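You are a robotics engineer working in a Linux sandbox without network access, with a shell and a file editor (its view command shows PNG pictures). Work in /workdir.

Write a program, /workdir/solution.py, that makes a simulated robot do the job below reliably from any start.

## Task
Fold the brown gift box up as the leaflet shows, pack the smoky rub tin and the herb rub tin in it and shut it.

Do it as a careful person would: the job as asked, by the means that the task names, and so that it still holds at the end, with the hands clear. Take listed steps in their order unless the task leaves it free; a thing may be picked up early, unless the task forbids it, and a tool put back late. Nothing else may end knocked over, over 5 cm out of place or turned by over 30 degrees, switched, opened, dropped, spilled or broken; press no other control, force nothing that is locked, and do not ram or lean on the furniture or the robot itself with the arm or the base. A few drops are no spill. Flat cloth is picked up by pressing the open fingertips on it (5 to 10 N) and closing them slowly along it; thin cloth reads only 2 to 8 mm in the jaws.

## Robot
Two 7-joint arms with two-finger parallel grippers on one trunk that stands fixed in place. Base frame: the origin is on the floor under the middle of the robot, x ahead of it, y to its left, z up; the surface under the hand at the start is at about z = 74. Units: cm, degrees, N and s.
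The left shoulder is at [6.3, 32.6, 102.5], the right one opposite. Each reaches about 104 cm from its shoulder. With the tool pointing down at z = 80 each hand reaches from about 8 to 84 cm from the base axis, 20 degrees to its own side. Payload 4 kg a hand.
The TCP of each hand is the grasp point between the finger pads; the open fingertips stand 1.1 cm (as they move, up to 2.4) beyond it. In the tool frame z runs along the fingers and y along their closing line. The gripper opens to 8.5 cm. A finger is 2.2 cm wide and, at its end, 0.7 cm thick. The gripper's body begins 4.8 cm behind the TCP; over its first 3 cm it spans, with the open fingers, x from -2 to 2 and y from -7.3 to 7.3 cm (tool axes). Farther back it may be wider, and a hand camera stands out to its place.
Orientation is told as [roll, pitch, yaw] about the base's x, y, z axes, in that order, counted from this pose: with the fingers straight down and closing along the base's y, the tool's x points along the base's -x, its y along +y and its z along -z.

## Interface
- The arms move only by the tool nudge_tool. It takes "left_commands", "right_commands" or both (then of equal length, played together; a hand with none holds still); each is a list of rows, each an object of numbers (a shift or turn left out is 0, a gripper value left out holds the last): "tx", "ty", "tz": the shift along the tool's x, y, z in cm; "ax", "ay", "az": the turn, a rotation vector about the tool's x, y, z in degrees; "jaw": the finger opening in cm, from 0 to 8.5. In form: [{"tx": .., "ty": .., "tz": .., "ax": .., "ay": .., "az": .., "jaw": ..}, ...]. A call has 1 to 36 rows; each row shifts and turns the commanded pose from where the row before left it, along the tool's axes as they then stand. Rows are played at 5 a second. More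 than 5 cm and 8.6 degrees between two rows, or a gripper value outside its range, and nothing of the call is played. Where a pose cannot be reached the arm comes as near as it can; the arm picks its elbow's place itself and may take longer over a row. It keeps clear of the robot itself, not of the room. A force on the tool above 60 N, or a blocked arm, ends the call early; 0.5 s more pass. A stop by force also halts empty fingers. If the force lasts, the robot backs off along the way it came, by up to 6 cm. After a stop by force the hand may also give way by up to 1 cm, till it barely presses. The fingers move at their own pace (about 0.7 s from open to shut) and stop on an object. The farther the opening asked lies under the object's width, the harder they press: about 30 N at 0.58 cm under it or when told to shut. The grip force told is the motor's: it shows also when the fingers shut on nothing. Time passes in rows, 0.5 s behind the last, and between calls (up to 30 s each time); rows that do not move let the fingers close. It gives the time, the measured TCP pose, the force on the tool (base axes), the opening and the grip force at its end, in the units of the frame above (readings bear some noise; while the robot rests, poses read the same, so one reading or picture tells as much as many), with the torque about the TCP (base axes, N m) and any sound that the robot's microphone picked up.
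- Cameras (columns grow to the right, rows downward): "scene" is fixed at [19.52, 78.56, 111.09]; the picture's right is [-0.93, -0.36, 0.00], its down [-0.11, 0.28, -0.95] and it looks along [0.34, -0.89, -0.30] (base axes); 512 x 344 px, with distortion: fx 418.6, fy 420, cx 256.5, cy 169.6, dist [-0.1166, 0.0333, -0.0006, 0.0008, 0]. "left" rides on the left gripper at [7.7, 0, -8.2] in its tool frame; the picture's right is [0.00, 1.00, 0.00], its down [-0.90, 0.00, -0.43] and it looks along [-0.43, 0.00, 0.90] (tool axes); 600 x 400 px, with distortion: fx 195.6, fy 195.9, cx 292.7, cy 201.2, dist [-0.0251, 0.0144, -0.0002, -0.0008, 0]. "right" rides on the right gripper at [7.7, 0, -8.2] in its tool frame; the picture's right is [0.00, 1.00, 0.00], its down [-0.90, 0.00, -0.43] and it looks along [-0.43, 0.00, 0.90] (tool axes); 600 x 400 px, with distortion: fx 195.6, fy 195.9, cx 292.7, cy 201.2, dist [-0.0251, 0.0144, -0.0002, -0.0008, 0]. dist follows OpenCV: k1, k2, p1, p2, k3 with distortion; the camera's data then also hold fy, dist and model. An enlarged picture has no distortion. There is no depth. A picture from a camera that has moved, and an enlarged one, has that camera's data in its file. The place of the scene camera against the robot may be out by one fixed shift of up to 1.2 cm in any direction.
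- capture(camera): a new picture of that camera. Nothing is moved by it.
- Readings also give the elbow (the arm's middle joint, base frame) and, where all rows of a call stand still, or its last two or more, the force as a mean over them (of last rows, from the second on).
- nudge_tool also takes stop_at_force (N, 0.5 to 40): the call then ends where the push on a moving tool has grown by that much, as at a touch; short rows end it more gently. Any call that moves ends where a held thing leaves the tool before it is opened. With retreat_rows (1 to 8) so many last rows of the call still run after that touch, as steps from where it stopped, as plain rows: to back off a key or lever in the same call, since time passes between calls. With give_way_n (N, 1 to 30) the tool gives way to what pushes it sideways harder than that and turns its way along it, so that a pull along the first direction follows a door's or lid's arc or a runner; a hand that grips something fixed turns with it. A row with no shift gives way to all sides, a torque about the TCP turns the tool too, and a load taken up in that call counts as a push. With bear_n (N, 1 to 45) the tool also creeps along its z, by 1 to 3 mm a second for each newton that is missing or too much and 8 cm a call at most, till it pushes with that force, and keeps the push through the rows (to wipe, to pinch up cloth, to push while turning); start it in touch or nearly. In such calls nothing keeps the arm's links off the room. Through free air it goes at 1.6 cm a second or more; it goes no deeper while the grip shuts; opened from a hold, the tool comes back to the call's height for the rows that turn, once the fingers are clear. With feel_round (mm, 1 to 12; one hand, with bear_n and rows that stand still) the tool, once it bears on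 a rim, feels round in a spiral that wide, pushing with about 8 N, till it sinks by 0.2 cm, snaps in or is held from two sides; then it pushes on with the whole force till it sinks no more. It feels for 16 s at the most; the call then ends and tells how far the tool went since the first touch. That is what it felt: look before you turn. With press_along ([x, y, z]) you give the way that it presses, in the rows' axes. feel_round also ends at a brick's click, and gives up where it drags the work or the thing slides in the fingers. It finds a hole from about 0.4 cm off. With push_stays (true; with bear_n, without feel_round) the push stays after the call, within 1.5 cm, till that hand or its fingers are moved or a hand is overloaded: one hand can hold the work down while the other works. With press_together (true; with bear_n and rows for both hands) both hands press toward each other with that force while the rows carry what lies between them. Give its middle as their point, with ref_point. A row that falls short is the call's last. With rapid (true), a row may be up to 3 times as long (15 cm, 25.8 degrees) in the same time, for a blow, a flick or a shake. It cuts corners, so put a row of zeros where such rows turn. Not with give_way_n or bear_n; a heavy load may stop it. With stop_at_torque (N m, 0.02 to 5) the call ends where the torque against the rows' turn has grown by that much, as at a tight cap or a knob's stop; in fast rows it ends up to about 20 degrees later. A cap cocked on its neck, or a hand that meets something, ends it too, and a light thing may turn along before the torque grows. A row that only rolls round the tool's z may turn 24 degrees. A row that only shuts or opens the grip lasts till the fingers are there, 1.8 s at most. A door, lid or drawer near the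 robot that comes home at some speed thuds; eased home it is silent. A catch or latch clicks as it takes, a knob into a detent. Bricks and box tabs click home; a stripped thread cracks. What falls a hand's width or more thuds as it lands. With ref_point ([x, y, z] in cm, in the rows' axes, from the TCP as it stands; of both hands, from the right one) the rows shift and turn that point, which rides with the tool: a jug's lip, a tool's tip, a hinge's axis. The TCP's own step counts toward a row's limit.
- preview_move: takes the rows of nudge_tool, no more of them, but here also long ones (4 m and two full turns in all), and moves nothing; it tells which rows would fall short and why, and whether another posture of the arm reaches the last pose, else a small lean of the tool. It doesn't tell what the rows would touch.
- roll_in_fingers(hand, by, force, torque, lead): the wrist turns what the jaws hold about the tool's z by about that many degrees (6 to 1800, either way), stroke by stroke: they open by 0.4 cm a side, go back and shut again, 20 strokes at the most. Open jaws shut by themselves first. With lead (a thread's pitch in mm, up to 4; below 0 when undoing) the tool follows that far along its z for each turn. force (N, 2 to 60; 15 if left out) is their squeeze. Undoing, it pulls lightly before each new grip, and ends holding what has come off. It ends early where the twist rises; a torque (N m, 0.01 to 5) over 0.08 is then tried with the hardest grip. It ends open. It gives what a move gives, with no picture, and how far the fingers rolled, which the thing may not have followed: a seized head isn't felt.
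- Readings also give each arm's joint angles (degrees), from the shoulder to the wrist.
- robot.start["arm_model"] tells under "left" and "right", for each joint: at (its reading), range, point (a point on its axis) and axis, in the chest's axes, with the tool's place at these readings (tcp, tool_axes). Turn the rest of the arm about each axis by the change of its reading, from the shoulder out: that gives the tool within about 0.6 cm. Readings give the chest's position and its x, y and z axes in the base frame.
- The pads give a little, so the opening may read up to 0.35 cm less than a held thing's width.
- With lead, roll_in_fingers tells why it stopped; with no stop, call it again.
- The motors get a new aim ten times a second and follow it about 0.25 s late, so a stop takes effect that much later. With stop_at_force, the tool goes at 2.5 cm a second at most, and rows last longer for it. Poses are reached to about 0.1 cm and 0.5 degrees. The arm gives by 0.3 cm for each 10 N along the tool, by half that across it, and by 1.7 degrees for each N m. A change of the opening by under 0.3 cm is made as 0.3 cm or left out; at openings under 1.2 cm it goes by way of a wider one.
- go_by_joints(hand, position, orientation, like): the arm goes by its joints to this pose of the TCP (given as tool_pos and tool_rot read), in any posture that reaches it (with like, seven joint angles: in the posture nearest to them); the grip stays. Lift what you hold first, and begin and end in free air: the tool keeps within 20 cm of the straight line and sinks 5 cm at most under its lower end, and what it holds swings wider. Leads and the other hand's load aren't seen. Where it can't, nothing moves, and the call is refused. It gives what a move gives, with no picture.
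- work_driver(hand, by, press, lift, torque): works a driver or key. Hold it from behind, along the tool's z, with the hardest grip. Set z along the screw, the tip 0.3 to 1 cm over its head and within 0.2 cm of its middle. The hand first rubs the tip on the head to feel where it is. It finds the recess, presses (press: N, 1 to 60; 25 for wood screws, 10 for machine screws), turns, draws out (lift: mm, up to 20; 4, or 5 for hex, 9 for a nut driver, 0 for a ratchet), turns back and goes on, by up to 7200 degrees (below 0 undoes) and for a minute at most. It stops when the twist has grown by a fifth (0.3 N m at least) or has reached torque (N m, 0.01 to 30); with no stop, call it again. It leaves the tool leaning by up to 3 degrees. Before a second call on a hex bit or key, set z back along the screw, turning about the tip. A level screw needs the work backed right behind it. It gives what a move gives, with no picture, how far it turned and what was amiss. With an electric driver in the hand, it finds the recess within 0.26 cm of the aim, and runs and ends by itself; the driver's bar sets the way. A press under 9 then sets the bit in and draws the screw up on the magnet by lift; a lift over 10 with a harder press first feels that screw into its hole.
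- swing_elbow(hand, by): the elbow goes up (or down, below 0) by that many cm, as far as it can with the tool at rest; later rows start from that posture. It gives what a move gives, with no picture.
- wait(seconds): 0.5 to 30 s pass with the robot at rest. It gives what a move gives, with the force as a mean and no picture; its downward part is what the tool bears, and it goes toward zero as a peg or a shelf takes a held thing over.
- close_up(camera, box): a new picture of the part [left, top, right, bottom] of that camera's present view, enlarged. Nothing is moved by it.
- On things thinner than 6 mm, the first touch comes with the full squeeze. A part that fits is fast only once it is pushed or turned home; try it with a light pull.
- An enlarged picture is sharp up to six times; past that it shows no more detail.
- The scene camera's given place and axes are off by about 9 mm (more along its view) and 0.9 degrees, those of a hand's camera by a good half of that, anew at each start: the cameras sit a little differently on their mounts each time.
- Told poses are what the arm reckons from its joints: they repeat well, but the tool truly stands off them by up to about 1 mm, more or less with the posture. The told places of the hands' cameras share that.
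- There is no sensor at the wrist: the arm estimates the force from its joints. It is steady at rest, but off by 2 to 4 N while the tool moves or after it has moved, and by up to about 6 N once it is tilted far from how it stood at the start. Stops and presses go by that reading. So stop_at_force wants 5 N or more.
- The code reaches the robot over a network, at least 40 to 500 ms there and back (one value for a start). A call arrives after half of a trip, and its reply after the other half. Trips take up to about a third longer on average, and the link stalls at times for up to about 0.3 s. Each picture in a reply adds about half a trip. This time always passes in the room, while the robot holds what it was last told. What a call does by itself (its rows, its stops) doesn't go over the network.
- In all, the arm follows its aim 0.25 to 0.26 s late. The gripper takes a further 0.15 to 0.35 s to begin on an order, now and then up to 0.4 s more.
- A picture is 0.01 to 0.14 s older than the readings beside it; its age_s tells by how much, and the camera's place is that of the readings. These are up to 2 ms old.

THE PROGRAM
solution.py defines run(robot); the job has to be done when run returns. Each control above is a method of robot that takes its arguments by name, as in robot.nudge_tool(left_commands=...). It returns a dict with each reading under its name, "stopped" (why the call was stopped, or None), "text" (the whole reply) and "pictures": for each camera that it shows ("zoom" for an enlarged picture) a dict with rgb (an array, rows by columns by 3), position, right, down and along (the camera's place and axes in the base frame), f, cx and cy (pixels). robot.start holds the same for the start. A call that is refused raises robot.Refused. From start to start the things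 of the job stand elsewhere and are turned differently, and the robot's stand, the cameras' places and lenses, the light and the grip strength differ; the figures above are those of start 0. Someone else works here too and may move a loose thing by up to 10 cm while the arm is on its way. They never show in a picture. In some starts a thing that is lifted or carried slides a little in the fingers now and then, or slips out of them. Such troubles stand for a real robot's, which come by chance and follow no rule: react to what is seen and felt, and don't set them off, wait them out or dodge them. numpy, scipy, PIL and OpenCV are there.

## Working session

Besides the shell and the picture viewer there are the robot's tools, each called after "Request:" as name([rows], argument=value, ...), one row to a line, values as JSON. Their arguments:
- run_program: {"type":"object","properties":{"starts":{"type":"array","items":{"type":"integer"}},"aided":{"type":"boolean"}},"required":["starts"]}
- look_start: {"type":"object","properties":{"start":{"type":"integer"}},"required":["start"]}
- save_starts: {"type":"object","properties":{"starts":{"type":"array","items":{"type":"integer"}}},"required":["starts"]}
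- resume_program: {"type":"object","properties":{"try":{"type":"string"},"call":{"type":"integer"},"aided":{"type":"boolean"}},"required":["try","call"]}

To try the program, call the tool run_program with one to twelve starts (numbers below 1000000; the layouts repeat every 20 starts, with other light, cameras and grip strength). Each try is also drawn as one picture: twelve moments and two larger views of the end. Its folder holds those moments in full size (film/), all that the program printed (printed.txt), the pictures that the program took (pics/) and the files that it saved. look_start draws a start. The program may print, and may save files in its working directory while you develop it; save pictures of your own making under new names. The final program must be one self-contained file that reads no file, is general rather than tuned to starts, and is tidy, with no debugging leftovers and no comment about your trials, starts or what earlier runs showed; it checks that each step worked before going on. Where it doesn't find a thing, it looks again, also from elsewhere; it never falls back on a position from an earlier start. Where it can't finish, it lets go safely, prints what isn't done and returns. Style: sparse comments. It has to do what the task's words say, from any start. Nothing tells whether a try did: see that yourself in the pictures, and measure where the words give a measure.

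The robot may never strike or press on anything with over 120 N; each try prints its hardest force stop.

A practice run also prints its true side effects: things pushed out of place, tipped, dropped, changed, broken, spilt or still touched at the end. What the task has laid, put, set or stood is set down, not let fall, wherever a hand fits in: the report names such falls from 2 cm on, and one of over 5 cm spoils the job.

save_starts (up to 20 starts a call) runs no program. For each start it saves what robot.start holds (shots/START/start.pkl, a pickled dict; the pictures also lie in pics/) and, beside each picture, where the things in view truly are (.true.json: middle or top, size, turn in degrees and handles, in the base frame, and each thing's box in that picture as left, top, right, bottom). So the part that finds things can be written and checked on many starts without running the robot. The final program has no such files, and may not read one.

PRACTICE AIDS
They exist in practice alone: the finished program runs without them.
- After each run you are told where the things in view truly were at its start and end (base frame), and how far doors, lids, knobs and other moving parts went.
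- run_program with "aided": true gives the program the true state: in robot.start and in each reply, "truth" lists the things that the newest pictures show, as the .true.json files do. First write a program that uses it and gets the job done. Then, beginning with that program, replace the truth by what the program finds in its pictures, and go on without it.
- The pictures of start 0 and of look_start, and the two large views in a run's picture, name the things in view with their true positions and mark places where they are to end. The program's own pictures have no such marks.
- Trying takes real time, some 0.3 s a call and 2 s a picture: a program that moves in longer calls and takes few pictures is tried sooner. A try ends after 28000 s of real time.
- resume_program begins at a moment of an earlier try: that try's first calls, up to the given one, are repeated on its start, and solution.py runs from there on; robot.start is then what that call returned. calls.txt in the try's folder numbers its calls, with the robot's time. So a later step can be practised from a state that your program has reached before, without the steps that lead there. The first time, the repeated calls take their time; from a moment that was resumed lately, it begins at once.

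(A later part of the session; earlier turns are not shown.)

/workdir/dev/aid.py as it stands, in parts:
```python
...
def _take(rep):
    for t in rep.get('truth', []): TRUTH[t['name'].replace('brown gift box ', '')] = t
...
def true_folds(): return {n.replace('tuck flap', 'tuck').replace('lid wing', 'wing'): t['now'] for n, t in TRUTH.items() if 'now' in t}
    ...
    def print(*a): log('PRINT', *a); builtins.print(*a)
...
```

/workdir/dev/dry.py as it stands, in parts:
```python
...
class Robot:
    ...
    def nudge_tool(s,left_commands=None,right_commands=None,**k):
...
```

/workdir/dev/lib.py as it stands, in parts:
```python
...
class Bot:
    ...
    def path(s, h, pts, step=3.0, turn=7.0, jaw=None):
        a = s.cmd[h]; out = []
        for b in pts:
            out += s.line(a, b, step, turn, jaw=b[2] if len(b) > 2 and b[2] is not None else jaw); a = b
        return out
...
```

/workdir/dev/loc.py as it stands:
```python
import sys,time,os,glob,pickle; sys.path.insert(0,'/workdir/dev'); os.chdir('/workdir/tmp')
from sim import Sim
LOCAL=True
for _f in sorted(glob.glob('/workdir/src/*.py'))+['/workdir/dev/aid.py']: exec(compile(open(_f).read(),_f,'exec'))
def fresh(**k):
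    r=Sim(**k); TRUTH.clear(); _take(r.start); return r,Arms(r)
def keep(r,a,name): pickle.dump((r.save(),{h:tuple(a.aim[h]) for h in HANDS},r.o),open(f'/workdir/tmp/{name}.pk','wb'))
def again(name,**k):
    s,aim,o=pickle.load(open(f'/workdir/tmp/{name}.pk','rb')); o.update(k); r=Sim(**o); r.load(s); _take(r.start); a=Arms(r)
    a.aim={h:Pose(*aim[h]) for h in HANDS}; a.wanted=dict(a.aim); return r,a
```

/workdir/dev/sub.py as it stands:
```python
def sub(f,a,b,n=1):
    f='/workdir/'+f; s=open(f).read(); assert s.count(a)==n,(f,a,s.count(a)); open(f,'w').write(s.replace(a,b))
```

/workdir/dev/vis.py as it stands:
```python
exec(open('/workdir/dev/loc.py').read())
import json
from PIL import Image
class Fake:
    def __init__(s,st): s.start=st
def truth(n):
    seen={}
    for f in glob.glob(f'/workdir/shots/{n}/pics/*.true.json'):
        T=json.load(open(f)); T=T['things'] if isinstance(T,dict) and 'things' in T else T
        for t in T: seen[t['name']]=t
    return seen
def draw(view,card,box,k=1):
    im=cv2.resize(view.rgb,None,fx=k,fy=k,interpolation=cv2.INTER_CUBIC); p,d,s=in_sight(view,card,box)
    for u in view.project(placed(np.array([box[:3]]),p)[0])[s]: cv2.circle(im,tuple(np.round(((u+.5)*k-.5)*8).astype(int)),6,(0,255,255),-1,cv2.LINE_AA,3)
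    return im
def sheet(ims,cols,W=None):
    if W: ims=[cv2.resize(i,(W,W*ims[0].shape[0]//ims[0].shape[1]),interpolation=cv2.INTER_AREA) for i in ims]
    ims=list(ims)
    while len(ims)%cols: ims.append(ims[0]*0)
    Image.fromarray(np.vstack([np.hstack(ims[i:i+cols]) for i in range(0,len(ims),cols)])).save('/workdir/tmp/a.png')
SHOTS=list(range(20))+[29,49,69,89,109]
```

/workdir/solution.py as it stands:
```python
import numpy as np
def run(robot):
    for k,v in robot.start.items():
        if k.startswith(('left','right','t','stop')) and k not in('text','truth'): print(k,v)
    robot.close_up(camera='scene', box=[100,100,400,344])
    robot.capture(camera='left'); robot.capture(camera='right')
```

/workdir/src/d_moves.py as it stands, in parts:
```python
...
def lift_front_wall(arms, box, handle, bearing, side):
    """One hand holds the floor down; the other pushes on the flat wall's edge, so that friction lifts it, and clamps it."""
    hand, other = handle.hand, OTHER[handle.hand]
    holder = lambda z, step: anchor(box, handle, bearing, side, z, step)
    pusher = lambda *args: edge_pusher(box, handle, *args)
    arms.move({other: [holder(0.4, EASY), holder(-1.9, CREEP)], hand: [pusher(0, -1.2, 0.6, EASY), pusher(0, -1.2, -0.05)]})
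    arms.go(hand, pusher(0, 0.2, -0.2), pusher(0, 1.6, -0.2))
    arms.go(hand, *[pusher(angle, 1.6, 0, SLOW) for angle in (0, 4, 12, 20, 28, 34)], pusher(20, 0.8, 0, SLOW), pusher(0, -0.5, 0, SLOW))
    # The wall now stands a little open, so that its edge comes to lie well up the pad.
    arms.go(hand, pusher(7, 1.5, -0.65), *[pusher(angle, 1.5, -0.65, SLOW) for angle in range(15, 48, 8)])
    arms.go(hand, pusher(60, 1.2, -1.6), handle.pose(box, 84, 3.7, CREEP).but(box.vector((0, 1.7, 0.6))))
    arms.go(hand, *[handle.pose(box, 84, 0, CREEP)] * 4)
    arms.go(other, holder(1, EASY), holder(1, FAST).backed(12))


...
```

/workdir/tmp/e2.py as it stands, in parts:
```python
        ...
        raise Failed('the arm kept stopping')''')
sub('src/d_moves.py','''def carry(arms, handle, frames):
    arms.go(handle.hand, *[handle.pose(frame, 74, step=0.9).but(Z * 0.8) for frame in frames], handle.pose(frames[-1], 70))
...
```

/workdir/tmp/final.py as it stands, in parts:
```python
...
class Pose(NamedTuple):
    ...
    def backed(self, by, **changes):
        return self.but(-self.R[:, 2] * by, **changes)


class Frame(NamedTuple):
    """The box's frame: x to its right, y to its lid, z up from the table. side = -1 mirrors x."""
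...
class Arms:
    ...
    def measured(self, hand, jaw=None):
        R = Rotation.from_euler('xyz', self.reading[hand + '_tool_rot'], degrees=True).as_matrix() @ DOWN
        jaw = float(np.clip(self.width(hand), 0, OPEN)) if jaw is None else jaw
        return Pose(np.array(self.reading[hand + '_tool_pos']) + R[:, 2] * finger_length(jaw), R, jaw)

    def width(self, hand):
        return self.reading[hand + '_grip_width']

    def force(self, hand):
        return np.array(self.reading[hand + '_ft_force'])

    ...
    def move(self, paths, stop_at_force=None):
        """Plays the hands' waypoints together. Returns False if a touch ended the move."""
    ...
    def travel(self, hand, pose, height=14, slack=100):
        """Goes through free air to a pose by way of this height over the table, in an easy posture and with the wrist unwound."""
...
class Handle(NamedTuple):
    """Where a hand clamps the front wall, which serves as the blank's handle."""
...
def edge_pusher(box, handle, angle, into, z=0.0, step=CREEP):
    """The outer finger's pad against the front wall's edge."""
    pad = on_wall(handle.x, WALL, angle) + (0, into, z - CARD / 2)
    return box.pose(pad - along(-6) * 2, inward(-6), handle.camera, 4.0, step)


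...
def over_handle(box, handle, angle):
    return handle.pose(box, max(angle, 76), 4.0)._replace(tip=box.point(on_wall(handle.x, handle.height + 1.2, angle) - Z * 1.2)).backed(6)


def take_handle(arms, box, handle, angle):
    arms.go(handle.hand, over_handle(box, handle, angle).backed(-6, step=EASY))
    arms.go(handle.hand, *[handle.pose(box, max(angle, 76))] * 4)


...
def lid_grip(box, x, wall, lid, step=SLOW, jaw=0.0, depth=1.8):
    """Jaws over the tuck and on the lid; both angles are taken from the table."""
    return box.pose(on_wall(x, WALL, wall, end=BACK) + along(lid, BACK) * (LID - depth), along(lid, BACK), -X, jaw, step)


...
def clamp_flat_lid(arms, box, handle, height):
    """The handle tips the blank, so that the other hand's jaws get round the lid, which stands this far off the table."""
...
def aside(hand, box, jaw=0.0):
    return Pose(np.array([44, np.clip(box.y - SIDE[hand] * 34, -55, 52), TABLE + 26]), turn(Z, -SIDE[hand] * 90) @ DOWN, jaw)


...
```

```bash
cd /workdir && cat dev/fake.py; sed -n 1,140p dev/sim.py | cut -c1-220
```

```text
"""Runs the whole job in the local model, with the truth for eyes."""
exec(open('/workdir/dev/vis.py').read())
def setup(n, **kw):
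    global BENCH
    st=pickle.load(open(f'/workdir/shots/{n}/start.pkl','rb')); a=Arms(Fake(st)); T=truth(n); b=T['brown gift box']; b=Frame(*b['centre'][:2],b['yaw'])
    BENCH=Bench([View(st['pictures'][h],np.zeros(6),a.spheres()) for h in HANDS],b)
    TRUTH.clear(); r=Sim(box=b[:3],tins=[T[k+' rub tin']['centre'][:2] for k in TINS],**kw); _take(r.start); return r
class Blind:
    def sees(s,p): return [False]
Eyes.view=lambda s,h,r=None:Blind()
def _sv(s):
    s.box=true_frame(); s.bench=BENCH; t=s.box.point((0,5,0)); s.eyes.look_again(t,1); s.eyes.look(t)
Job.survey=_sv
locate=lambda v,b,be,ex:(true_frame(),true_folds(),1)
find_tin=lambda v,name,*a:tin_at(name)+(0,0,1.2)
best_frame=lambda v,c,b,*a:true_frame()
match=lambda *a:1
def _lk(s,*ex):
    _look(s,*ex); log('== look',s.arms.reading['t'],s.arms.robot.hits()); STATES.append((state(s),s.arms.robot.save(),s.arms.robot.o))
STATES=[]; Job.look=_lk
if __name__=='__main__' and len(sys.argv)>1:
    n=int(sys.argv[1]); r=setup(n); run(r); pickle.dump(STATES,open(f'/workdir/tmp/full{n}.pk','wb'))
def job_at(n, t):
    st, save, o = min(pickle.load(open(f'/workdir/tmp/full{n}.pk','rb')), key=lambda s: abs(s[0]['t']-t))
    r=Sim(**o); r.load(save); TRUTH.clear(); _take(r.start); job=Job(r); load_state(job, st); return r, job
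"""Own rough MuJoCo model of the blank and two floating hands, with the robot's API."""
import math, pickle, copy, numpy as np, mujoco, cv2
from scipy.spatial.transform import Rotation as Rot
from PIL import Image
from ik import ARM
R0=np.diag([-1.,1,-1]); H=('left','right')
def f(*a): return ' '.join(f'{x:.6g}' for b in a for x in np.ravel(b))
def panels():
    P={'floor':(None,None,None,[])}
    def rect(x0,x1,y0,y1): return [(x0,y0),(x1,y0),(x1,y1),(x0,y1)]
    P['floor'][3].append(rect(-7.33,7.33,-5.15,5.15))
    P['front wall']=('floor',(0,-5.15),(-1,0,0),[rect(-8,-1,-10.65,-5.15),rect(1,8,-10.65,-5.15),rect(-1,1,-9.7,-5.15)])
    P['back wall']=('floor',(0,5.15),(1,0,0),[rect(-8,8,5.15,10.65)])
    P['lid']=('back wall',(0,10.65),(1,0,0),[rect(-7.2,7.2,10.65,20.6)])
    t=[(6.65,20.6),(6.65,23.2),(6.3,24.4),(5.6,25.1),(4.5,25.4)]
    P['tuck flap']=('lid',(0,20.6),(1,0,0),[t+[(-x,y) for x,y in t]])
    ear=[(8,5.45),(12.25,5.45),(12.65,5.85),(12.65,8.9),(10.15,10.3),(8,10.45)]
    wing=[(7.2,10.95),(7.9,11.05),(8.65,11.4),(9.4,12),(10.2,12.85),(11,13.95),(11.7,15.15),(11.7,18.45),(7.2,20)]
    for s,n in((1,'right'),(-1,'left')):
        m=lambda p,k=1:[(s*x,k*y) for x,y in p]; ax=(0,-s,0)
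        P['floor'][3].extend([m(rect(7.33,8.32,1.1,5.15)),m(rect(7.33,8.32,-5.15,-1.1)),m(rect(7.9,8.32,-1.1,1.1))])
        P[n+' outer wall']=('floor',(s*8.32,0),ax,[m(rect(8.32,13.83,-5.3,5.3))])
        P[n+' wall top']=(n+' outer wall',(s*13.83,0),ax,[m(rect(13.83,14.52,-4.93,4.93))])
        P[n+' inner wall']=(n+' wall top',(s*14.52,0),ax,[m([(14.52,-4.9),(19.75,-4.65),(19.75,4.65),(14.52,4.9)]),m(rect(19.75,20.03,-1,1))])
        P[n+' front ear']=('front wall',(s*8,-8),ax,[m(ear,-1)])
        P[n+' back ear']=('back wall',(s*8,8),ax,[m(ear)])
        P[n+' lid wing']=('lid',(s*7.2,15),ax,[m(wing)])
    return P
CREASE={'front wall':16,'back wall':16,'lid':14.4,'tuck flap':13.3,'outer wall':10.3,'wall top':9.86,'inner wall':9.8,'front ear':5,'back ear':5,'lid wing':9}
def build(o):
    P=panels(); meshes=[]
    def body(n):
        par,piv,ax,polys=P[n]; s=f'<body name="{n}">'
        s+='<freejoint name="box"/>' if par is None else f'<joint name="{n}" pos="{f(piv[0]/100,piv[1]/100,0)}" axis="{f(ax)}" range="-1.6 3.0" armature="2e-5" damping="0.002" stiffness="0.1"/>'
        for i,p in enumerate(polys):
            k=f'{n}{i}'; meshes.append(f'<mesh name="{k}" vertex="{f([[x/100,y/100,z] for x,y in p for z in(-.0015,.0015)])}"/>')
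            s+=f'<geom name="{k}" type="mesh" mesh="{k}" density="170" friction="{o["card"]}" rgba=".72 .58 .38 1" contype="1" conaffinity="7"/>'
        return s+''.join(body(c) for c in P if P[c][0]==n)+'</body>'
    box=body('floor')
    def prism(name,pts,hx,extra=''):
        meshes.append(f'<mesh name="{name}" vertex="{f([[x,y/100,z/100] for y,z in pts for x in(-hx/100,hx/100)])}"/>')
        return f'<geom name="{name}" type="mesh" mesh="{name}" class="hand" {extra}/>'
    def link(name,a,b,r,hx): return prism(name,[(c[0]+r*math.cos(t),c[1]+r*math.sin(t)) for c in(a,b) for t in np.arange(8)*math.pi/4+.39],hx)
    hands='';eq='';act=''
    for h,ct in zip(H,(2,4)):
        s=f'<body name="{h}" gravcomp="1" childclass="{h}"><freejoint name="{h}"/><inertial pos="0 0 0" mass="2" diaginertia=".01 .01 .01"/>'
        z0=-13.84
        g=lambda n,t,pos,size,x='':f'<geom name="{h}_{n}" type="{t}" pos="{f(np.array(pos)/100)}" size="{f(np.array(size)/100)}" {x}/>'
        s+=g('base','cylinder',(0,0,z0+2.8),(3.75,3.2))+g('palm','box',(0,0,z0+6.6),(1.9,3.0,.8))+g('wrist','cylinder',(0,0,-24),(4.4,10),'rgba=".8 .8 .8 1"')
        s+=g('cam','box',(7.9,0,-9.5),(1.6,1.6,1.5))+g('mount','box',(5,0,-11),(2.5,1,.6))+g('box2','box',(-5.2,0,-10),(1.4,1.8,2))+g('vis','box',(6,0,-16),(1.6,4.5,1.5),'rgba=".8 .8 .8 1"')
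        soft=f'solimp="0.95 0.99 0.001" solref="{o["flex"]} 1"'; lim=soft.replace('solimp','solimplimit').replace('solref','solreflimit')
        I=lambda m,p:f'<inertial mass="{m}" pos="{f(np.array(p)/100)}" diaginertia="3e-6 3e-6 1e-6"/>'
        for k,q in(('a','1 0 0 0'),('b','0 0 0 1')):
            n=h+k; J=lambda j,x:f'<joint name="{n}{j}" axis="1 0 0" {x}/>'
            s+=f'<body quat="{q}" gravcomp="1"><body pos="{f(0,.0306,(z0+5.49)/100)}" gravcomp="1">'+J('d',f'range="0 .83" armature=".005" damping=".1" {lim}')+I(.009,(0,1.8,.1))+link(n+'_driver',(0,0),(3.15,-.37),.6,.5)
            s+=f'<body name="{n}c" pos="0 .0315 -.0037" gravcomp="1">'+J('c',f'range="-1.57 0" armature=".001" stiffness="{o["curl"]/2}" springref="2" damping=".01" {lim}')+I(.014,(0,.3,2.3))+link(n+'_coupler',(0,0),(.61
            s+=f'<body pos="{f(0,.0132,(z0+6.09)/100)}" gravcomp="1">'+J('s','range="-.2967 .83" armature=".001" stiffness=".05" springref="2.62" damping=".00125"')+I(.022,(0,1.8,2.1))+link(n+'_spring',(0,0),(3.7,4.4),.6
            s+=f'<body name="{n}f" pos="0 .037 .044" gravcomp="1">'+J('f',f'range="-.8727 .8727" armature=".001" {lim}')+I(.016,(0,.6,1))+prism(n+'_follower',[(-.5,-.3),(1.6,-1.2),(2.3,-.75),(2.2,-.2),(.55,3.4),(.3,3.75)
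            s+=f'<geom name="{n}_pad" type="box" pos="0 -.0035 .0351" size=".011 .004 .009375" friction="{o["pad"]}" priority="2" rgba=".35 .35 .35 1"/><geom name="{n}_pad2" type="box" pos="0 -.0035 .01635" size=".011 .0
            eq+=f'<connect body1="{n}f" body2="{n}c" anchor="0 .018 -.0065" {soft}/>'
        eq+=f'<joint joint1="{h}ad" joint2="{h}bd" {soft}/>'; hands+=s.replace(' class="hand"','')+'</body>'
    tins=''.join(f'<body name="{n}" pos="{f(np.array(p)/100,.752)}"><freejoint name="{n}"/><geom name="{n}" type="cylinder" size=".0255 .012" mass=".04" friction=".4" rgba="{c} 1" contype="1" conaffinity="7"/></body>' fo
    return f'''<mujoco><compiler angle="radian" boundmass="1e-4" boundinertia="1e-8"/><option timestep="0.001" integrator="implicitfast" cone="elliptic" impratio="10"><flag multiccd="enable"/></option>
<default><geom solref="0.004 1" solimp=".95 .99 .001"/>{"".join(f'<default class="{h}"><geom contype="{c}" conaffinity="{7-c}" rgba="{r}" friction=".5" density="1000"/></default>' for h,c,r in zip(H,(2,4),(".25 .3 .5 1",
<asset>{"".join(meshes)}</asset><worldbody><geom name="table" type="plane" pos="0 0 .74" size="2 2 .1" friction="{o["table"]}" rgba=".85 .8 .7 1" contype="1" conaffinity="7"/>{box}{tins}{hands}</worldbody><equality>{eq}<
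def jaw_of(q): return 2*(1.32+3.7*math.cos(q)-4.4*math.sin(q)-.75)
QS=np.linspace(-.05,.95,200); JS=np.array([jaw_of(q) for q in QS])
class Refused(Exception): pass
class Sim:
    Refused=Refused
    def __init__(s,box=(42,0,-90),**kw):
        s.o=o=dict(flex=.02,curl=.5,card=.5,pad=.7,table=.6,tins=((60,40),(60,-40)),tau=.0072,grip=30,elastic=26); o.update(kw)
        xml,s.P=build(o); s.m=m=mujoco.MjModel.from_xml_string(xml); s.d=d=mujoco.MjData(m)
        q=Rot.from_euler('z',box[2],degrees=True).as_quat()
        d.joint('box').qpos=[box[0]/100,box[1]/100,.7415,q[3],*q[:3]]
        s.names=[n for n in s.P if n!='floor']; s.qa=np.array([m.joint(n).qposadr[0] for n in s.names]); s.ja=np.array([m.joint(n).id for n in s.names])
        s.ty=np.array([CREASE[n.replace('left ','').replace('right ','')]*o['tau'] for n in s.names]); s.el=math.radians(o['elastic'])
        m.jnt_stiffness[s.ja]=s.ty/s.el
        s.S=dict(rest=np.zeros(len(s.names)),latch={},cmd={},aim={},jaw={},jawaim={},jawpos={},F={},hits={},span={n:[0,0] for n in s.names})
        for h,y in zip(H,(28,-28)):
            s.S['q'+h]=ARM[h].solve(ARM[h].at,np.array([42.,y,105.]),R0,40)[0]; s.put(h,np.array([42.,y,105.]),R0); s.S['jaw'][h]=s.S['jawaim'][h]=s.S['jawpos'][h]=8.5; s.S['F'][h]=np.zeros(3)
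        st=pickle.load(open('/workdir/shots/17/start.pkl','rb')); s.model=st['arm_model']
        s.snaps=[]; s.gn=[m.geom(i).name for i in range(m.ngeom)]
        mujoco.mj_forward(m,d); s.start=s.reply(); s.start['arm_model']=s.model
    def set(s,**k):
        for n,v in k.items():
            i=[abbr(x) if ' ' in x else 'L' for x in s.names].index(n); s.S['rest'][i]=s.d.qpos[s.qa[i]]=math.radians(v); s.S['most'][i]=0
        s.run(.5)
    def save(s): return (s.d.qpos.copy(),s.d.qvel.copy(),s.d.time,copy.deepcopy(s.S))
    def load(s,k): s.d.qpos[:],s.d.qvel[:],s.d.time,s.S=k[0],k[1],k[2],copy.deepcopy(k[3]); s.creases(); mujoco.mj_forward(s.m,s.d); s.start=s.reply(); s.start['arm_model']=s.model
    def put(s,h,p,R):
        q=Rot.from_matrix(R).as_quat(); s.d.joint(h).qpos=[*(p/100),q[3],*q[:3]]; s.S['cmd'][h]=s.S['aim'][h]=(p.copy(),R.copy())
    def pose(s,n): b=s.d.body(n); return b.xpos*100,b.xmat.reshape(3,3).copy()
    def creases(s):
        th=s.d.qpos[s.qa]; r=s.S['rest']; deg=np.degrees(th)
        g=lambda d:np.radians(np.interp(d,[13,134,150,163,175],[0,67,77,83,86],left=0))
        up=np.where(deg>13,g(deg),np.minimum(0,th-math.radians(45))); dn=np.where(deg<-13,-g(-deg),np.maximum(0,th+math.radians(30)))
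        up[1]+=np.radians(np.interp(deg[1],[150,163],[0,11])); r[:]=np.minimum(np.maximum(r,up),dn)
        M=s.S.setdefault('most',np.zeros(len(r))); M[:]=np.maximum(M,np.maximum(np.abs(th),np.abs(r)*1.75+.23)); el=np.maximum(.23,M-g(np.degrees(M)))
        s.m.jnt_stiffness[s.ja]=s.ty/el; s.m.qpos_spring[s.qa]=r
    def run(s,T,targets=None):
        m,d,S=s.m,s.d,s.S; n=max(1,round(T/.005)); fr={h:S['cmd'][h] for h in H}; j0=dict(S['jaw'])
        tg={h:(targets or {}).get(h,(*fr[h],j0[h])) for h in H}
        rv={h:Rot.from_matrix(fr[h][1].T@tg[h][1]).as_rotvec() for h in H}
        e=np.zeros(3); qq=np.zeros(4); qa=np.zeros(4)
        for i in range(n):
            u=(i+1)/n
            for h in H:
                c=S['aim'][h]; p=fr[h][0]+(tg[h][0]-fr[h][0])*u; R=fr[h][1]@cv2.Rodrigues(rv[h]*u)[0]; k=.005/.12
                p=c[0]+(p-c[0])*k; R=c[1]@cv2.Rodrigues(cv2.Rodrigues(c[1].T@R)[0]*k)[0]; S['aim'][h]=(p,R)
                J=d.joint(h); Rm=d.body(h).xmat.reshape(3,3); err=p/100-J.qpos[:3]
                F=Rm@(np.array([3000,3000,2300])*(Rm.T@err)); S['F'][h]=-F
                tq=34*cv2.Rodrigues(R@Rm.T)[0].ravel()
                d.body(h).xfrc_applied=[*(F-150*J.qvel[:3]),*(tq-1.0*(Rm@J.qvel[3:]))]
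                Q=S.setdefault('jq'+h,[]); Q.append(tg[h][2]); want=Q.pop(0) if len(Q)>50 else Q[0]
                S['jawaim'][h]+=(want-S['jawaim'][h])*.005/.08; S['jawpos'][h]+=np.clip(S['jawaim'][h]-S['jawpos'][h],-.06,.06)
                A,B=d.joint(h+'ad'),d.joint(h+'bd'); q=(A.qpos[0]+B.qpos[0])/2; w=jaw_of(q); arm=(3.7*math.sin(q)+4.4*math.cos(q))/100
                S['jawpos'][h]=max(S['jawpos'][h],w-1.0); want=S['jawpos'][h]-(.6 if S['jawpos'][h]<.05 else 0)
                g=np.clip((w-want)*90,-s.o['grip'],s.o['grip']); S['F'][h+'g']=g
                if w<-.2: g=min(g,(w+.3)*200)
                A.qfrc_applied=B.qfrc_applied=g*arm
            s.creases()
            for side,sg in(('left',-1),('right',1)):
                b=d.body(side+' inner wall'); fl=d.body('floor'); Rf=fl.xmat.reshape(3,3)
                pw=b.xpos+b.xmat.reshape(3,3)@[sg*.2003,0,0]; t=Rf.T@(pw-fl.xpos)*100
                if side not in S['latch'] and abs(abs(t[0])-7.62)<.2 and t[2]<.06: S['latch'][side]=1; S['sound']='click'
                if side in S['latch']:
                    if t[2]>.3: del S['latch'][side]; S['sound']='unlatched'; b.xfrc_applied=0; fl.xfrc_applied=0
                    F=Rf@np.array([0,0,-min(8,max(0,t[2]+.02)*80)]); S['latch'][side]=(F,pw)
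                    if t[2]>.3: del S['latch'][side]
            d.body('floor').xfrc_applied=0
            for side,(F,pw) in S['latch'].items():
                b=d.body(side+' inner wall'); b.xfrc_applied=[*F,*np.cross(pw-b.xipos,F)]; fl.xfrc_applied-=np.r_[F,np.cross(pw-fl.xipos,F)]
            mujoco.mj_step(m,d,5)
            if i%10==9: s.note()
        for h in H: S['cmd'][h]=tg[h][:2]; S['jaw'][h]=tg[h][2]
    def note(s):
        fo=np.zeros(6); d=s.d
        for n,a in zip(s.names,np.degrees(d.qpos[s.qa])): sp=s.S['span'][n]; sp[0]=min(sp[0],a); sp[1]=max(sp[1],a)
        for i,(a,b) in enumerate(d.contact.geom):
```

```bash
cd /workdir && cat > tmp/x.py <<'EOF'

def run(robot):
    arms = Arms.__new__(Arms); arms.robot = robot; arms.reading = robot.start; arms.heard = ''
    box = Frame(35.3, 3.8, -72.4); handle = Handle('right', -X, 2.5)
    pusher = lambda *a: edge_pusher(box, handle, *a)
    last = pusher(0, 1.6, -0.2)
    for pose in [pusher(0, 1.6, -0.1), pusher(0, 1.6, 0)] + [pusher(a, 1.6, 0) for a in (1, 2, 3, 4, 6, 8, 12, 16, 20)]:
        v = last.R.T @ (pose.tcp - last.tcp); last = pose
        r = robot.nudge_tool(right_commands=[dict(tx=v[0], ty=v[1], tz=v[2])])
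        T = {t['name']: t for t in r['truth']}
        print(r['t'], np.round(pose.tip[2] - 74, 2), r['left_ft_force'], r['left_tool_pos'], r['right_ft_force'], r['right_tool_pos'], T['brown gift box']['centre'], T.get('brown gift box front wall', {}).get('now'), r['left_joint angles'][:3], r['stopped'])
EOF
cat src/*.py tmp/x.py > solution.py
```

```text
(no output)
```

Request:
resume_program(try="041_start185", call=35, aided=true)

```text
start 185: the program ran to its end; ended at 102 s after 11 calls; force stops 0; side effects: gift is still touched; gift front is still touched; picture: runs/045_start185/film.png
truly, at the start (base frame, cm): brown gift box middle [35.3, 3.8, 74.1], turned -72.0 degrees; smoky rub tin middle [34.3, 26.9, 75.2], turned 145.0 degrees; brown gift box inside top [35.7, 3.9, 74.3], turned -72.0 degrees; herb rub tin middle [34.3, -27.8, 75.2], turned 106.0 degrees; brown gift box right inner wall middle [40.5, -12.6, 74.1], turned to -0.0 degrees (shut 90.0, open 0.0); brown gift box right wall top middle [39.6, -9.7, 74.1], turned to -0.0 degrees (shut 90.0, open 0.0); brown gift box right outer wall middle [38.6, -6.8, 74.1], turned to -0.0 degrees (shut 90.0, open 0.0); brown gift box left lid wing middle [47.5, 17.3, 74.1], turned to 0.0 degrees (shut 90.0, open 0.0); brown gift box right back ear middle [45.8, -3.6, 74.1], turned to 0.0 degrees (shut 90.0, open 0.0); brown gift box left back ear middle [39.6, 15.9, 74.1], turned to 0.0 degrees (shut 90.0, open 0.0); brown gift box right front ear middle [31.0, -8.3, 74.1], turned to -0.0 degrees (shut 90.0, open 0.0); brown gift box left inner wall middle [30.1, 20.2, 74.1], turned to -0.0 degrees (shut 90.0, open 0.0); brown gift box right lid wing middle [53.0,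 -0.2, 74.1], turned to 0.0 degrees (shut 90.0, open 0.0); brown gift box left wall top middle [31.0, 17.3, 74.1], turned to -0.0 degrees (shut 90.0, open 0.0); brown gift box left outer wall middle [31.9, 14.4, 74.1], turned to -0.0 degrees (shut 90.0, open 0.0); brown gift box lid middle [50.2, 8.5, 74.1], turned to -0.0 degrees (shut 90.0, open 0.0)
truly, at the end (base frame, cm): brown gift box middle [35.7, 3.8, 74.1], turned -72.0 degrees; smoky rub tin middle [59.0, 26.9, 75.2], turned 145.0 degrees; brown gift box inside top [36.1, 3.9, 74.3], turned -72.0 degrees; herb rub tin middle [34.3, -27.8, 75.2], turned 106.0 degrees; brown gift box front wall middle [28.3, 1.4, 75.0], turned to 17.5 degrees (shut 90.0, open 0.0); brown gift box back wall middle [43.2, 6.2, 74.1], turned to 0.0 degrees (shut 90.0, open 0.0); brown gift box right front ear middle [31.6, -8.3, 74.9], turned to 0.0 degrees (shut 90.0, open 0.0); brown gift box left back ear middle [39.9, 15.9, 74.1], turned to 0.0 degrees (shut 90.0, open 0.0); brown gift box right back ear middle [46.3, -3.5, 74.1], turned to 0.0 degrees (shut 90.0, open 0.0); brown gift box left outer wall middle [32.2, 14.3, 74.2], turned to 0.0 degrees (shut 90.0, open 0.0); brown gift box right outer wall middle [39.2, -6.8, 74.2], turned to 0.0 degrees (shut 90.0, open 0.0); brown gift box lid middle [50.6, 8.7, 74.2], turned to -0.0 degrees (shut 90.0, open 0.0); brown gift box left front ear middle [25.2, 11.1, 74.9], turned to 0.0 degrees (shut 90.0, open 0.0); brown gift box right wall top middle [40.1, -9.7, 74.2], turned to -0.0 degrees (shut 90.0, open 0.0); brown gift box left lid wing middle [47.7, 17.4, 74.2], turned to -0.0 degrees (shut 90.0, open 0.0); brown gift box right lid wing middle [53.5, -0.1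, 74.2], turned to -0.0 degrees (shut 90.0, open 0.0)
truly, parts that move: brown gift box right inner wall turns from 90 (shut) to 0 (open) degrees: -0 at the start, -0 to -0 on the way, -0 at the end; brown gift box right wall top turns from 90 (shut) to 0 (open) degrees: -0 at the start, -0 to -0 on the way, -0 at the end; brown gift box right outer wall turns from 90 (shut) to 0 (open) degrees: -0 at the start, -0 to -0 on the way, 0 at the end; brown gift box left lid wing turns from 90 (shut) to 0 (open) degrees: 0 at the start, 0 to 0 on the way, -0 at the end; brown gift box right back ear turns from 90 (shut) to 0 (open) degrees: 0 at the start, 0 to 0 on the way, 0 at the end; brown gift box left back ear turns from 90 (shut) to 0 (open) degrees: 0 at the start, 0 to 0 on the way, 0 at the end; brown gift box right front ear turns from 90 (shut) to 0 (open) degrees: -0 at the start, -0 to -0 on the way, 0 at the end; brown gift box left inner wall turns from 90 (shut) to 0 (open) degrees: -0 at the start, -0 to -0 on the way, -0 at the end
91.3 0.11 [-3.2, 5.2, 36.3] [38.83, 4.98, 76.35] [-17.3, -4.4, 11.0] [28.06, -1.08, 76.39] [35.4, 3.8, 74.1] 0.1 [2.9, 53.2, -25.2] None
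92.3 0.21 [-2.9, 5.1, 36.3] [38.87, 4.98, 76.37] [-16.2, -3.9, 7.9] [28.06, -1.1, 76.4] [35.4, 3.8, 74.1] 0.1 [2.9, 53.2, -25.1] None
93.4 0.31 [-2.4, 5.1, 35.9] [38.93, 4.96, 76.35] [-15.4, -3.9, 5.1] [28.14, -1.13, 76.4] [35.5, 3.8, 74.1] 0.2 [2.9, 53.1, -25.1] None
94.5 0.4 [-2.0, 5.0, 35.8] [38.98, 4.96, 76.35] [-14.3, -4.3, 3.0] [28.17, -1.16, 76.41] [35.5, 3.8, 74.1] 0.2 [2.9, 53.1, -25.1] None
95.5 0.5 [-0.9, 5.0, 35.5] [39.04, 4.95, 76.37] [-14.3, -4.4, 0.7] [28.24, -1.2, 76.46] [35.6, 3.8, 74.1] 0.5 [2.8, 53.1, -25.1] None
96.6 0.59 [-0.7, 4.9, 35.4] [39.06, 4.95, 76.37] [-13.7, -4.6, 0.5] [28.26, -1.21, 76.48] [35.6, 3.8, 74.1] 0.7 [2.9, 53.1, -25.1] None
97.6 0.78 [-0.5, 4.8, 35.5] [39.07, 4.95, 76.37] [-14.0, -6.3, 0.3] [28.32, -1.2, 76.73] [35.7, 3.8, 74.1] 3.3 [2.9, 53.1, -25.1] None
98.7 0.97 [-0.5, 4.8, 35.6] [39.08, 4.95, 76.37] [-12.8, -5.0, 0.2] [28.33, -1.22, 76.9] [35.7, 3.8, 74.1] 5.3 [2.9, 53.1, -25.1] None
99.8 1.35 [-0.1, 4.8, 35.3] [39.09, 4.95, 76.37] [-12.8, -5.5, -0.3] [28.38, -1.19, 77.26] [35.7, 3.8, 74.1] 9.1 [2.9, 53.1, -25.1] None
100.8 1.73 [-0.1, 5.0, 35.4] [39.11, 4.97, 76.37] [-12.4, -5.3, -0.7] [28.45, -1.16, 77.6] [35.7, 3.8, 74.1] 12.7 [2.9, 53.1, -25.1] None
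101.9 2.09 [0.0, 4.8, 35.2] [39.12, 4.97, 76.37] [-12.1, -5.2, -0.3] [28.56, -1.15, 78.02] [35.7, 3.8, 74.1] 17.1 [2.9, 53.1, -25.1] None
```

```bash
cd /workdir && cat > tmp/x.py <<'EOF'

def run(robot):
    arms = Arms.__new__(Arms); arms.robot = robot; arms.reading = robot.start; arms.heard = ''
    box = Frame(35.3, 3.8, -72.4); handle = Handle('right', -X, 2.5)
    pusher = lambda *a: edge_pusher(box, handle, *a)
    arms.aim = {'right': pusher(0, 1.6, -0.2), 'left': arms.measured('left')}; arms.wanted = dict(arms.aim); arms.jaw = {'left': 0, 'right': 4.0}
    try: arms.go('right', pusher(4, 1.6, 0, 0.1), *[pusher(angle, 1.6, 0, SLOW) for angle in (12, 20, 28, 34)])
    except Failed as e: print(e)
    r = arms.reading; T = {t['name']: t for t in r['truth']}
    print(r['t'], r['left_ft_force'], r['right_ft_force'], T['brown gift box']['centre'], T.get('brown gift box front wall', {}).get('now'))
EOF
cat src/*.py tmp/x.py > solution.py
```

```text
(no output)
```

Request:
resume_program(try="041_start185", call=35, aided=true)

```text
start 185: the program ran to its end; ended at 94 s after 1 calls; force stops 0; side effects: gift is still touched; gift front is still touched; picture: runs/046_start185/film.png
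truly, at the start (base frame, cm): brown gift box middle [35.3, 3.8, 74.1], turned -72.0 degrees; smoky rub tin middle [34.3, 26.9, 75.2], turned 145.0 degrees; brown gift box inside top [35.7, 3.9, 74.3], turned -72.0 degrees; herb rub tin middle [34.3, -27.8, 75.2], turned 106.0 degrees; brown gift box right inner wall middle [40.5, -12.6, 74.1], turned to -0.0 degrees (shut 90.0, open 0.0); brown gift box right wall top middle [39.6, -9.7, 74.1], turned to -0.0 degrees (shut 90.0, open 0.0); brown gift box right outer wall middle [38.6, -6.8, 74.1], turned to -0.0 degrees (shut 90.0, open 0.0); brown gift box left lid wing middle [47.5, 17.3, 74.1], turned to 0.0 degrees (shut 90.0, open 0.0); brown gift box right back ear middle [45.8, -3.6, 74.1], turned to 0.0 degrees (shut 90.0, open 0.0); brown gift box left back ear middle [39.6, 15.9, 74.1], turned to 0.0 degrees (shut 90.0, open 0.0); brown gift box right front ear middle [31.0, -8.3, 74.1], turned to -0.0 degrees (shut 90.0, open 0.0); brown gift box left inner wall middle [30.1, 20.2, 74.1], turned to -0.0 degrees (shut 90.0, open 0.0); brown gift box right lid wing middle [53.0, -0.2, 74.1], turned to 0.0 degrees (shut 90.0, open 0.0); brown gift box left wall top middle [31.0, 17.3, 74.1], turned to -0.0 degrees (shut 90.0, open 0.0); brown gift box left outer wall middle [31.9, 14.4, 74.1], turned to -0.0 degrees (shut 90.0, open 0.0); brown gift box lid middle [50.2, 8.5, 74.1], turned to -0.0 degrees (shut 90.0, open 0.0)
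truly, at the end (base frame, cm): brown gift box middle [35.7, 3.8, 74.1], turned -72.0 degrees; smoky rub tin middle [59.0, 26.9, 75.2], turned 145.0 degrees; brown gift box inside top [36.1, 3.9, 74.3], turned -72.0 degrees; herb rub tin middle [34.3, -27.8, 75.2], turned 106.0 degrees; brown gift box front wall middle [28.7, 1.5, 75.7], turned to 33.8 degrees (shut 90.0, open 0.0); brown gift box back wall middle [43.2, 6.3, 74.2], turned to 0.2 degrees (shut 90.0, open 0.0); brown gift box right front ear middle [32.0, -8.2, 75.6], turned to 0.1 degrees (shut 90.0, open 0.0); brown gift box left back ear middle [39.9, 15.9, 74.2], turned to 0.0 degrees (shut 90.0, open 0.0); brown gift box right back ear middle [46.3, -3.5, 74.2], turned to 0.2 degrees (shut 90.0, open 0.0); brown gift box left outer wall middle [32.2, 14.3, 74.2], turned to 0.5 degrees (shut 90.0, open 0.0); brown gift box right outer wall middle [39.2, -6.8, 74.2], turned to 0.2 degrees (shut 90.0, open 0.0); brown gift box lid middle [50.6, 8.7, 74.2], turned to -0.1 degrees (shut 90.0, open 0.0); brown gift box left front ear middle [25.5, 11.2, 75.6], turned to 0.0 degrees (shut 90.0, open 0.0); brown gift box right wall top middle [40.1, -9.7, 74.2], turned to -0.0 degrees (shut 90.0, open 0.0); brown gift box left lid wing middle [47.7, 17.4, 74.2], turned to -0.0 degrees (shut 90.0, open 0.0); brown gift box right lid wing middle [53.5, 0.0, 74.2], turned to 0.0 degrees (shut 90.0, open 0.0)
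truly, parts that move: brown gift box right inner wall turns from 90 (shut) to 0 (open) degrees: -0 at the start, -0 to -0 on the way, -0 at the end; brown gift box right wall top turns from 90 (shut) to 0 (open) degrees: -0 at the start, -0 to -0 on the way, -0 at the end; brown gift box right outer wall turns from 90 (shut) to 0 (open) degrees: -0 at the start, -0 to 0.2 on the way, 0.2 at the end; brown gift box left lid wing turns from 90 (shut) to 0 (open) degrees: 0 at the start, 0 to 0 on the way, -0 at the end; brown gift box right back ear turns from 90 (shut) to 0 (open) degrees: 0 at the start, 0 to 0.2 on the way, 0.2 at the end; brown gift box left back ear turns from 90 (shut) to 0 (open) degrees: 0 at the start, 0 to 0 on the way, 0 at the end; brown gift box right front ear turns from 90 (shut) to 0 (open) degrees: -0 at the start, -0 to 0.1 on the way, 0.1 at the end; brown gift box left inner wall turns from 90 (shut) to 0 (open) degrees: -0 at the start, -0 to -0 on the way, -0 at the end
93.7 [-1.3, 5.0, 35.1] [-12.4, -6.4, 4.8] [35.7, 3.8, 74.1] 33.8
```

```bash
cd /workdir && export OMP_NUM_THREADS=1 && python3 - <<'EOF'
import sys; sys.path.insert(0,'dev')
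from sub import sub
sub('src/d_moves.py',"arms.go(hand, *[pusher(angle, 1.6, 0, SLOW) for angle in (0, 4, 12, 20, 28, 34)],","arms.go(hand, pusher(4, 1.6, 0, 0.1), *[pusher(angle, 1.6, 0, SLOW) for angle in (12, 20, 28, 34)],")
EOF
grep -n "pusher(4, 1.6" src/d_moves.py; cat dev/vis.py | head -30; sed -n 140,200p dev/sim.py | cut -c1-200; ls tmp/full*.pk
```

```text
58:    arms.go(hand, pusher(4, 1.6, 0, 0.1), *[pusher(angle, 1.6, 0, SLOW) for angle in (12, 20, 28, 34)], pusher(20, 0.8, 0, SLOW), pusher(0, -0.5, 0, SLOW))
exec(open('/workdir/dev/loc.py').read())
import json
from PIL import Image
class Fake:
    def __init__(s,st): s.start=st
def truth(n):
    seen={}
    for f in glob.glob(f'/workdir/shots/{n}/pics/*.true.json'):
        T=json.load(open(f)); T=T['things'] if isinstance(T,dict) and 'things' in T else T
        for t in T: seen[t['name']]=t
    return seen
def draw(view,card,box,k=1):
    im=cv2.resize(view.rgb,None,fx=k,fy=k,interpolation=cv2.INTER_CUBIC); p,d,s=in_sight(view,card,box)
    for u in view.project(placed(np.array([box[:3]]),p)[0])[s]: cv2.circle(im,tuple(np.round(((u+.5)*k-.5)*8).astype(int)),6,(0,255,255),-1,cv2.LINE_AA,3)
    return im
def sheet(ims,cols,W=None):
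    if W: ims=[cv2.resize(i,(W,W*ims[0].shape[0]//ims[0].shape[1]),interpolation=cv2.INTER_AREA) for i in ims]
    ims=list(ims)
    while len(ims)%cols: ims.append(ims[0]*0)
    Image.fromarray(np.vstack([np.hstack(ims[i:i+cols]) for i in range(0,len(ims),cols)])).save('/workdir/tmp/a.png')
SHOTS=list(range(20))+[29,49,69,89,109]
        for i,(a,b) in enumerate(d.contact.geom):
            a,b=s.gn[a],s.gn[b]
            if '_' in b and '_' not in a: a,b=b,a
            if '_' in a:
                mujoco.mj_contactForce(s.m,d,i,fo)
                k=a[0].upper()+a.split('_')[1]+':'+(b if '_' in b else abbr(b)); s.S['hits'][k]=max(s.S['hits'].get(k,0),fo[0])
    def hits(s):
        t=' '.join(f'{k}={v:.0f}' for k,v in s.S['hits'].items() if v>.15 and not (k[1:4]=='pad' and k.endswith(':FW') and v<30)); s.S['hits']={}; return t
    def reply(s,stopped=None):
        r={'t':round(s.d.time,1),'stopped':stopped,'text':'','pictures':{},'chest position':[0,0,102.47],'chest axes':np.eye(3).tolist()}
        for h in H:
            p,R=s.pose(h); r[h+'_tool_pos']=np.round(p,2).tolist(); r[h+'_tool_rot']=np.round(Rot.from_matrix(R@R0).as_euler('xyz',degrees=True),1).tolist()
            r[h+'_ft_force']=np.round(s.S['F'][h],1).tolist(); r[h+'_grip_width']=round(float(np.linalg.norm(s.d.site(h+'a').xpos-s.d.site(h+'b').xpos))*100,2); r[h+'_grasp_force']=round(abs(s.S['F'].
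            r[h+'_joint angles']=np.round(s.S['q'+h],1).tolist()
        if 'sound' in s.S: r['heard']=s.S.pop('sound')
        T=[]
        for n,k in(('brown gift box','floor'),('smoky rub tin',)*2,('herb rub tin',)*2):
            p,R=s.pose(k); T.append(dict(name=n,centre=np.round(p,2).tolist(),yaw=round(math.degrees(math.atan2(R[1,0],R[0,0])),1),tilt=round(math.degrees(math.acos(min(1,R[2,2]))))))
        r['truth']=T+[dict(name='brown gift box '+n,now=math.degrees(s.d.qpos[a])) for n,a in zip(s.names,s.qa)]
        return r
    def nudge_tool(s,left_commands=None,right_commands=None,stop_at_force=None,**kw):
        C={h:c for h,c in zip(H,(left_commands,right_commands)) if c}; n=len(next(iter(C.values()))); assert 1<=n<=36
        F0={h:s.S['F'][h].copy() for h in C}; stop=None
        for i in range(n):
            tg={}; T=.2
            for h,c in C.items():
                r=c[i]; p,R=s.S['cmd'][h]; t=np.array([r.get(k,0) for k in('tx','ty','tz')]); a=np.array([r.get(k,0) for k in('ax','ay','az')])
                if np.linalg.norm(t)>5 or (np.linalg.norm(a)>8.6 and (abs(a[0])+abs(a[1])>1e-3 or abs(a[2])>24)) or not 0<=r.get('jaw',0)<=8.5: raise Refused(str(r))
                tg[h]=(p+R@t,R@Rot.from_rotvec(a,degrees=True).as_matrix(),r.get('jaw',s.S['jaw'][h]))
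                if stop_at_force: T=max(T,np.linalg.norm(t)/2.5)
                if not t.any() and not a.any(): T=max(T,min(1.8,abs(tg[h][2]-s.S['jaw'][h])/12+.45*(tg[h][2]!=s.S['jaw'][h])))
            for h in C: s.track(h,*tg[h][:2])
            k=max(1,round(T/.1)) if stop_at_force else 1; fr=dict(s.S['cmd'])
            for j in range(1,k+1):
                s.run(T/k,{h:(fr[h][0]+(g[0]-fr[h][0])*j/k,g[1],g[2]) for h,g in tg.items()})
                if any(np.linalg.norm(s.S['F'][h])>60 or stop_at_force and np.linalg.norm(s.S['F'][h]-F0[h])>stop_at_force+2 for h in C): stop=f'force in row {i+1}'; break
            if stop:
                for h in H: s.S['cmd'][h]=s.pose(h)
                break
        s.run(.5); return s.reply(stop)
    def track(s,h,p,R):
        q,e,P=ARM[h].solve(s.S['q'+h],p,R); s.S['q'+h]=q; W=s.S['hits']; k=h[0].upper()
        if e>.3: W[k+'-UNREACH']=max(W.get(k+'-UNREACH',0),e)
        for j in range(7):
            if q[j]<ARM[h].rng[j,0]+3 or q[j]>ARM[h].rng[j,1]-3: W[f'{k}-LIMIT{j+1}']=abs(q[j])
        for j in (4,5,6):
            c=np.hypot(P[j][0],P[j][1])
            if c<24: W[k+'-TRUNK']=min(W.get(k+'-TRUNK',99),c)
    def wait(s,seconds): s.run(seconds); return s.reply()
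    def capture(s,camera): return s.reply()
    def go_by_joints(s,hand,position,orientation,like=None):
        s.put(hand,np.array(position,float),Rot.from_euler('xyz',orientation,degrees=True).as_matrix()@R0)
        s.S['q'+hand]=ARM[hand].solve(s.S['q'+hand] if like is None else like,*s.S['cmd'][hand],60)[0]
        s.run(1); return s.reply()
    def render(s,az,el,at=(0,0,4),half=17,W=390,Hh=300):
        p,R=s.pose('floor'); R=Rot.from_euler('z',math.atan2(R[1,0],R[0,0])).as_matrix(); c=(p+R@np.array(at,float))/100
        a,e=math.radians(az),math.radians(el); fw=-R@np.array([math.sin(a)*math.cos(e),-math.cos(a)*math.cos(e),math.sin(e)]); rt=R@np.array([math.cos(a),math.sin(a),0]); dn=np.cross(fw,rt)
        m,d=s.m,s.d; zb=np.full((Hh,W),1e9); im=np.full((Hh,W,3),235,np.uint8); ids=np.full((Hh,W),-1); k=W/2/(half/100); B=np.array([rt,dn,fw])
        if not hasattr(s,'hulls'):
            from scipy.spatial import ConvexHull
            s.hulls={}
tmp/full14.pk
tmp/full15.pk
tmp/full17.pk
tmp/full19.pk
tmp/full2.pk
tmp/full3.pk
tmp/full4.pk
tmp/full6.pk
tmp/full9.pk
tmp/full917.pk
```

```bash
cd /workdir && export OMP_NUM_THREADS=1 && cat > tmp/k1.py <<'EOF'
exec(open('/workdir/dev/vis.py').read())
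from multiprocessing import Pool
import io,contextlib
def old(arms, box, handle):
    hand, other = handle.hand, OTHER[handle.hand]
    crank = lambda *args: lid_grip(box.of(other), 3, *args)
    arms.go(other, crank(50,60),crank(65,75), crank(80, 88)); yield
    arms.move({other: [crank(95, 92), crank(110, 92), crank(125, 94), crank(135, 96)], hand: [handle.pose(box, 60)]}); yield
    arms.go(other, crank(150, 96)); yield
def make(wall,pull,low):
  def new(arms, box, handle):
    hand, other = handle.hand, OTHER[handle.hand]
    crank = lambda *args: lid_grip(box.of(other), 3, *args)
    arms.go(other, crank(50,60),crank(65,75),crank(80,88)); yield
    arms.go(other, crank(wall+5,wall+5).backed(pull), crank(wall,wall-15).backed(pull), crank(wall,low)); yield
    arms.move({other: [crank(wall+15, low+10), crank(95, 55), crank(115, 74), crank(135, 92)], hand: [handle.pose(box, 60)]}); yield
    arms.go(other, crank(150, 96)); yield
  return new
V={'old':old,'w55p1':make(55,1,25),'w65p1':make(65,1,30),'w55p.5':make(55,.5,25)}
Arms.move=_move
def one(a):
    v,grip,tau,err=a
    r=Sim(box=(44,-4,348),grip=grip,tau=tau); r.set(FW=65); TRUTH.clear(); _take(r.start); arms=Arms(r); box=Frame(44,-4,348); handle=Handle('right',-X,2.5)
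    arms.travel('left',aside('left',box)); arms.travel('right',over_handle(box,handle,65),24); take_handle(arms,box,handle,65)
    global lid_reach
    keep=lid_reach; lid_reach=lambda b:keep(b).backed(err); clamp_flat_lid(arms,box,handle,0); lid_reach=keep
    out=[]
    for _ in V[v](arms,box,handle):
        F=true_folds(); out.append(f"BW{F['back wall']:.0f} L{F['lid']:.0f} T{F['tuck']:.0f} w{arms.width('left'):.2f} t{TRUTH['brown gift box']['tilt']} F{np.linalg.norm(arms.force('left')):.0f}")
    return f'{a} '+' | '.join(out)
if __name__=='__main__':
    with Pool(2) as p:
        for s in p.imap(one,[(v,*c) for v in sys.argv[1].split(',') for c in eval(sys.argv[2])]): builtins.print(s,flush=True)
EOF
time python3 tmp/k1.py old,w55p1,w65p1 "[(17,.0072,0),(21,.0072,.55),(13,.0072,.55),(13,.009,.9),(13,.009,-.5),(35,.0072,-.5)]" 2>&1 | tail -30
```

```text
multiprocessing.pool.RemoteTraceback: 
"""
Traceback (most recent call last):
  File "/workdir/tmp/k1.py", line 23, in one
    r=Sim(box=(44,-4,348),grip=grip,tau=tau); r.set(FW=65); TRUTH.clear(); _take(r.start); arms=Arms(r); box=Frame(44,-4,348); handle=Handle('right',-X,2.5)
                                              ~~~~~^^^^^^^
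  File "/workdir/dev/sim.py", line 87, in set
    i=[abbr(x) if ' ' in x else 'L' for x in s.names].index(n); s.S['rest'][i]=s.d.qpos[s.qa[i]]=math.radians(v); s.S['most'][i]=0
                                                                                                                  ~~~^^^^^^^^
KeyError: 'most'
"""

The above exception was the direct cause of the following exception:

Traceback (most recent call last):
  File "/workdir/tmp/k1.py", line 33, in <module>
    for s in p.imap(one,[(v,*c) for v in sys.argv[1].split(',') for c in eval(sys.argv[2])]): builtins.print(s,flush=True)
             ~~~~~~^^^^^^^^^^^^^^^^^^^^^^^^^^^^^^^^^^^^^^^^^^^^^^^^^^^^^^^^^^^^^^^^^^^^^^^^^
KeyError: 'most'
real	0m0.915s
user	0m0.720s
sys	0m0.110s
```

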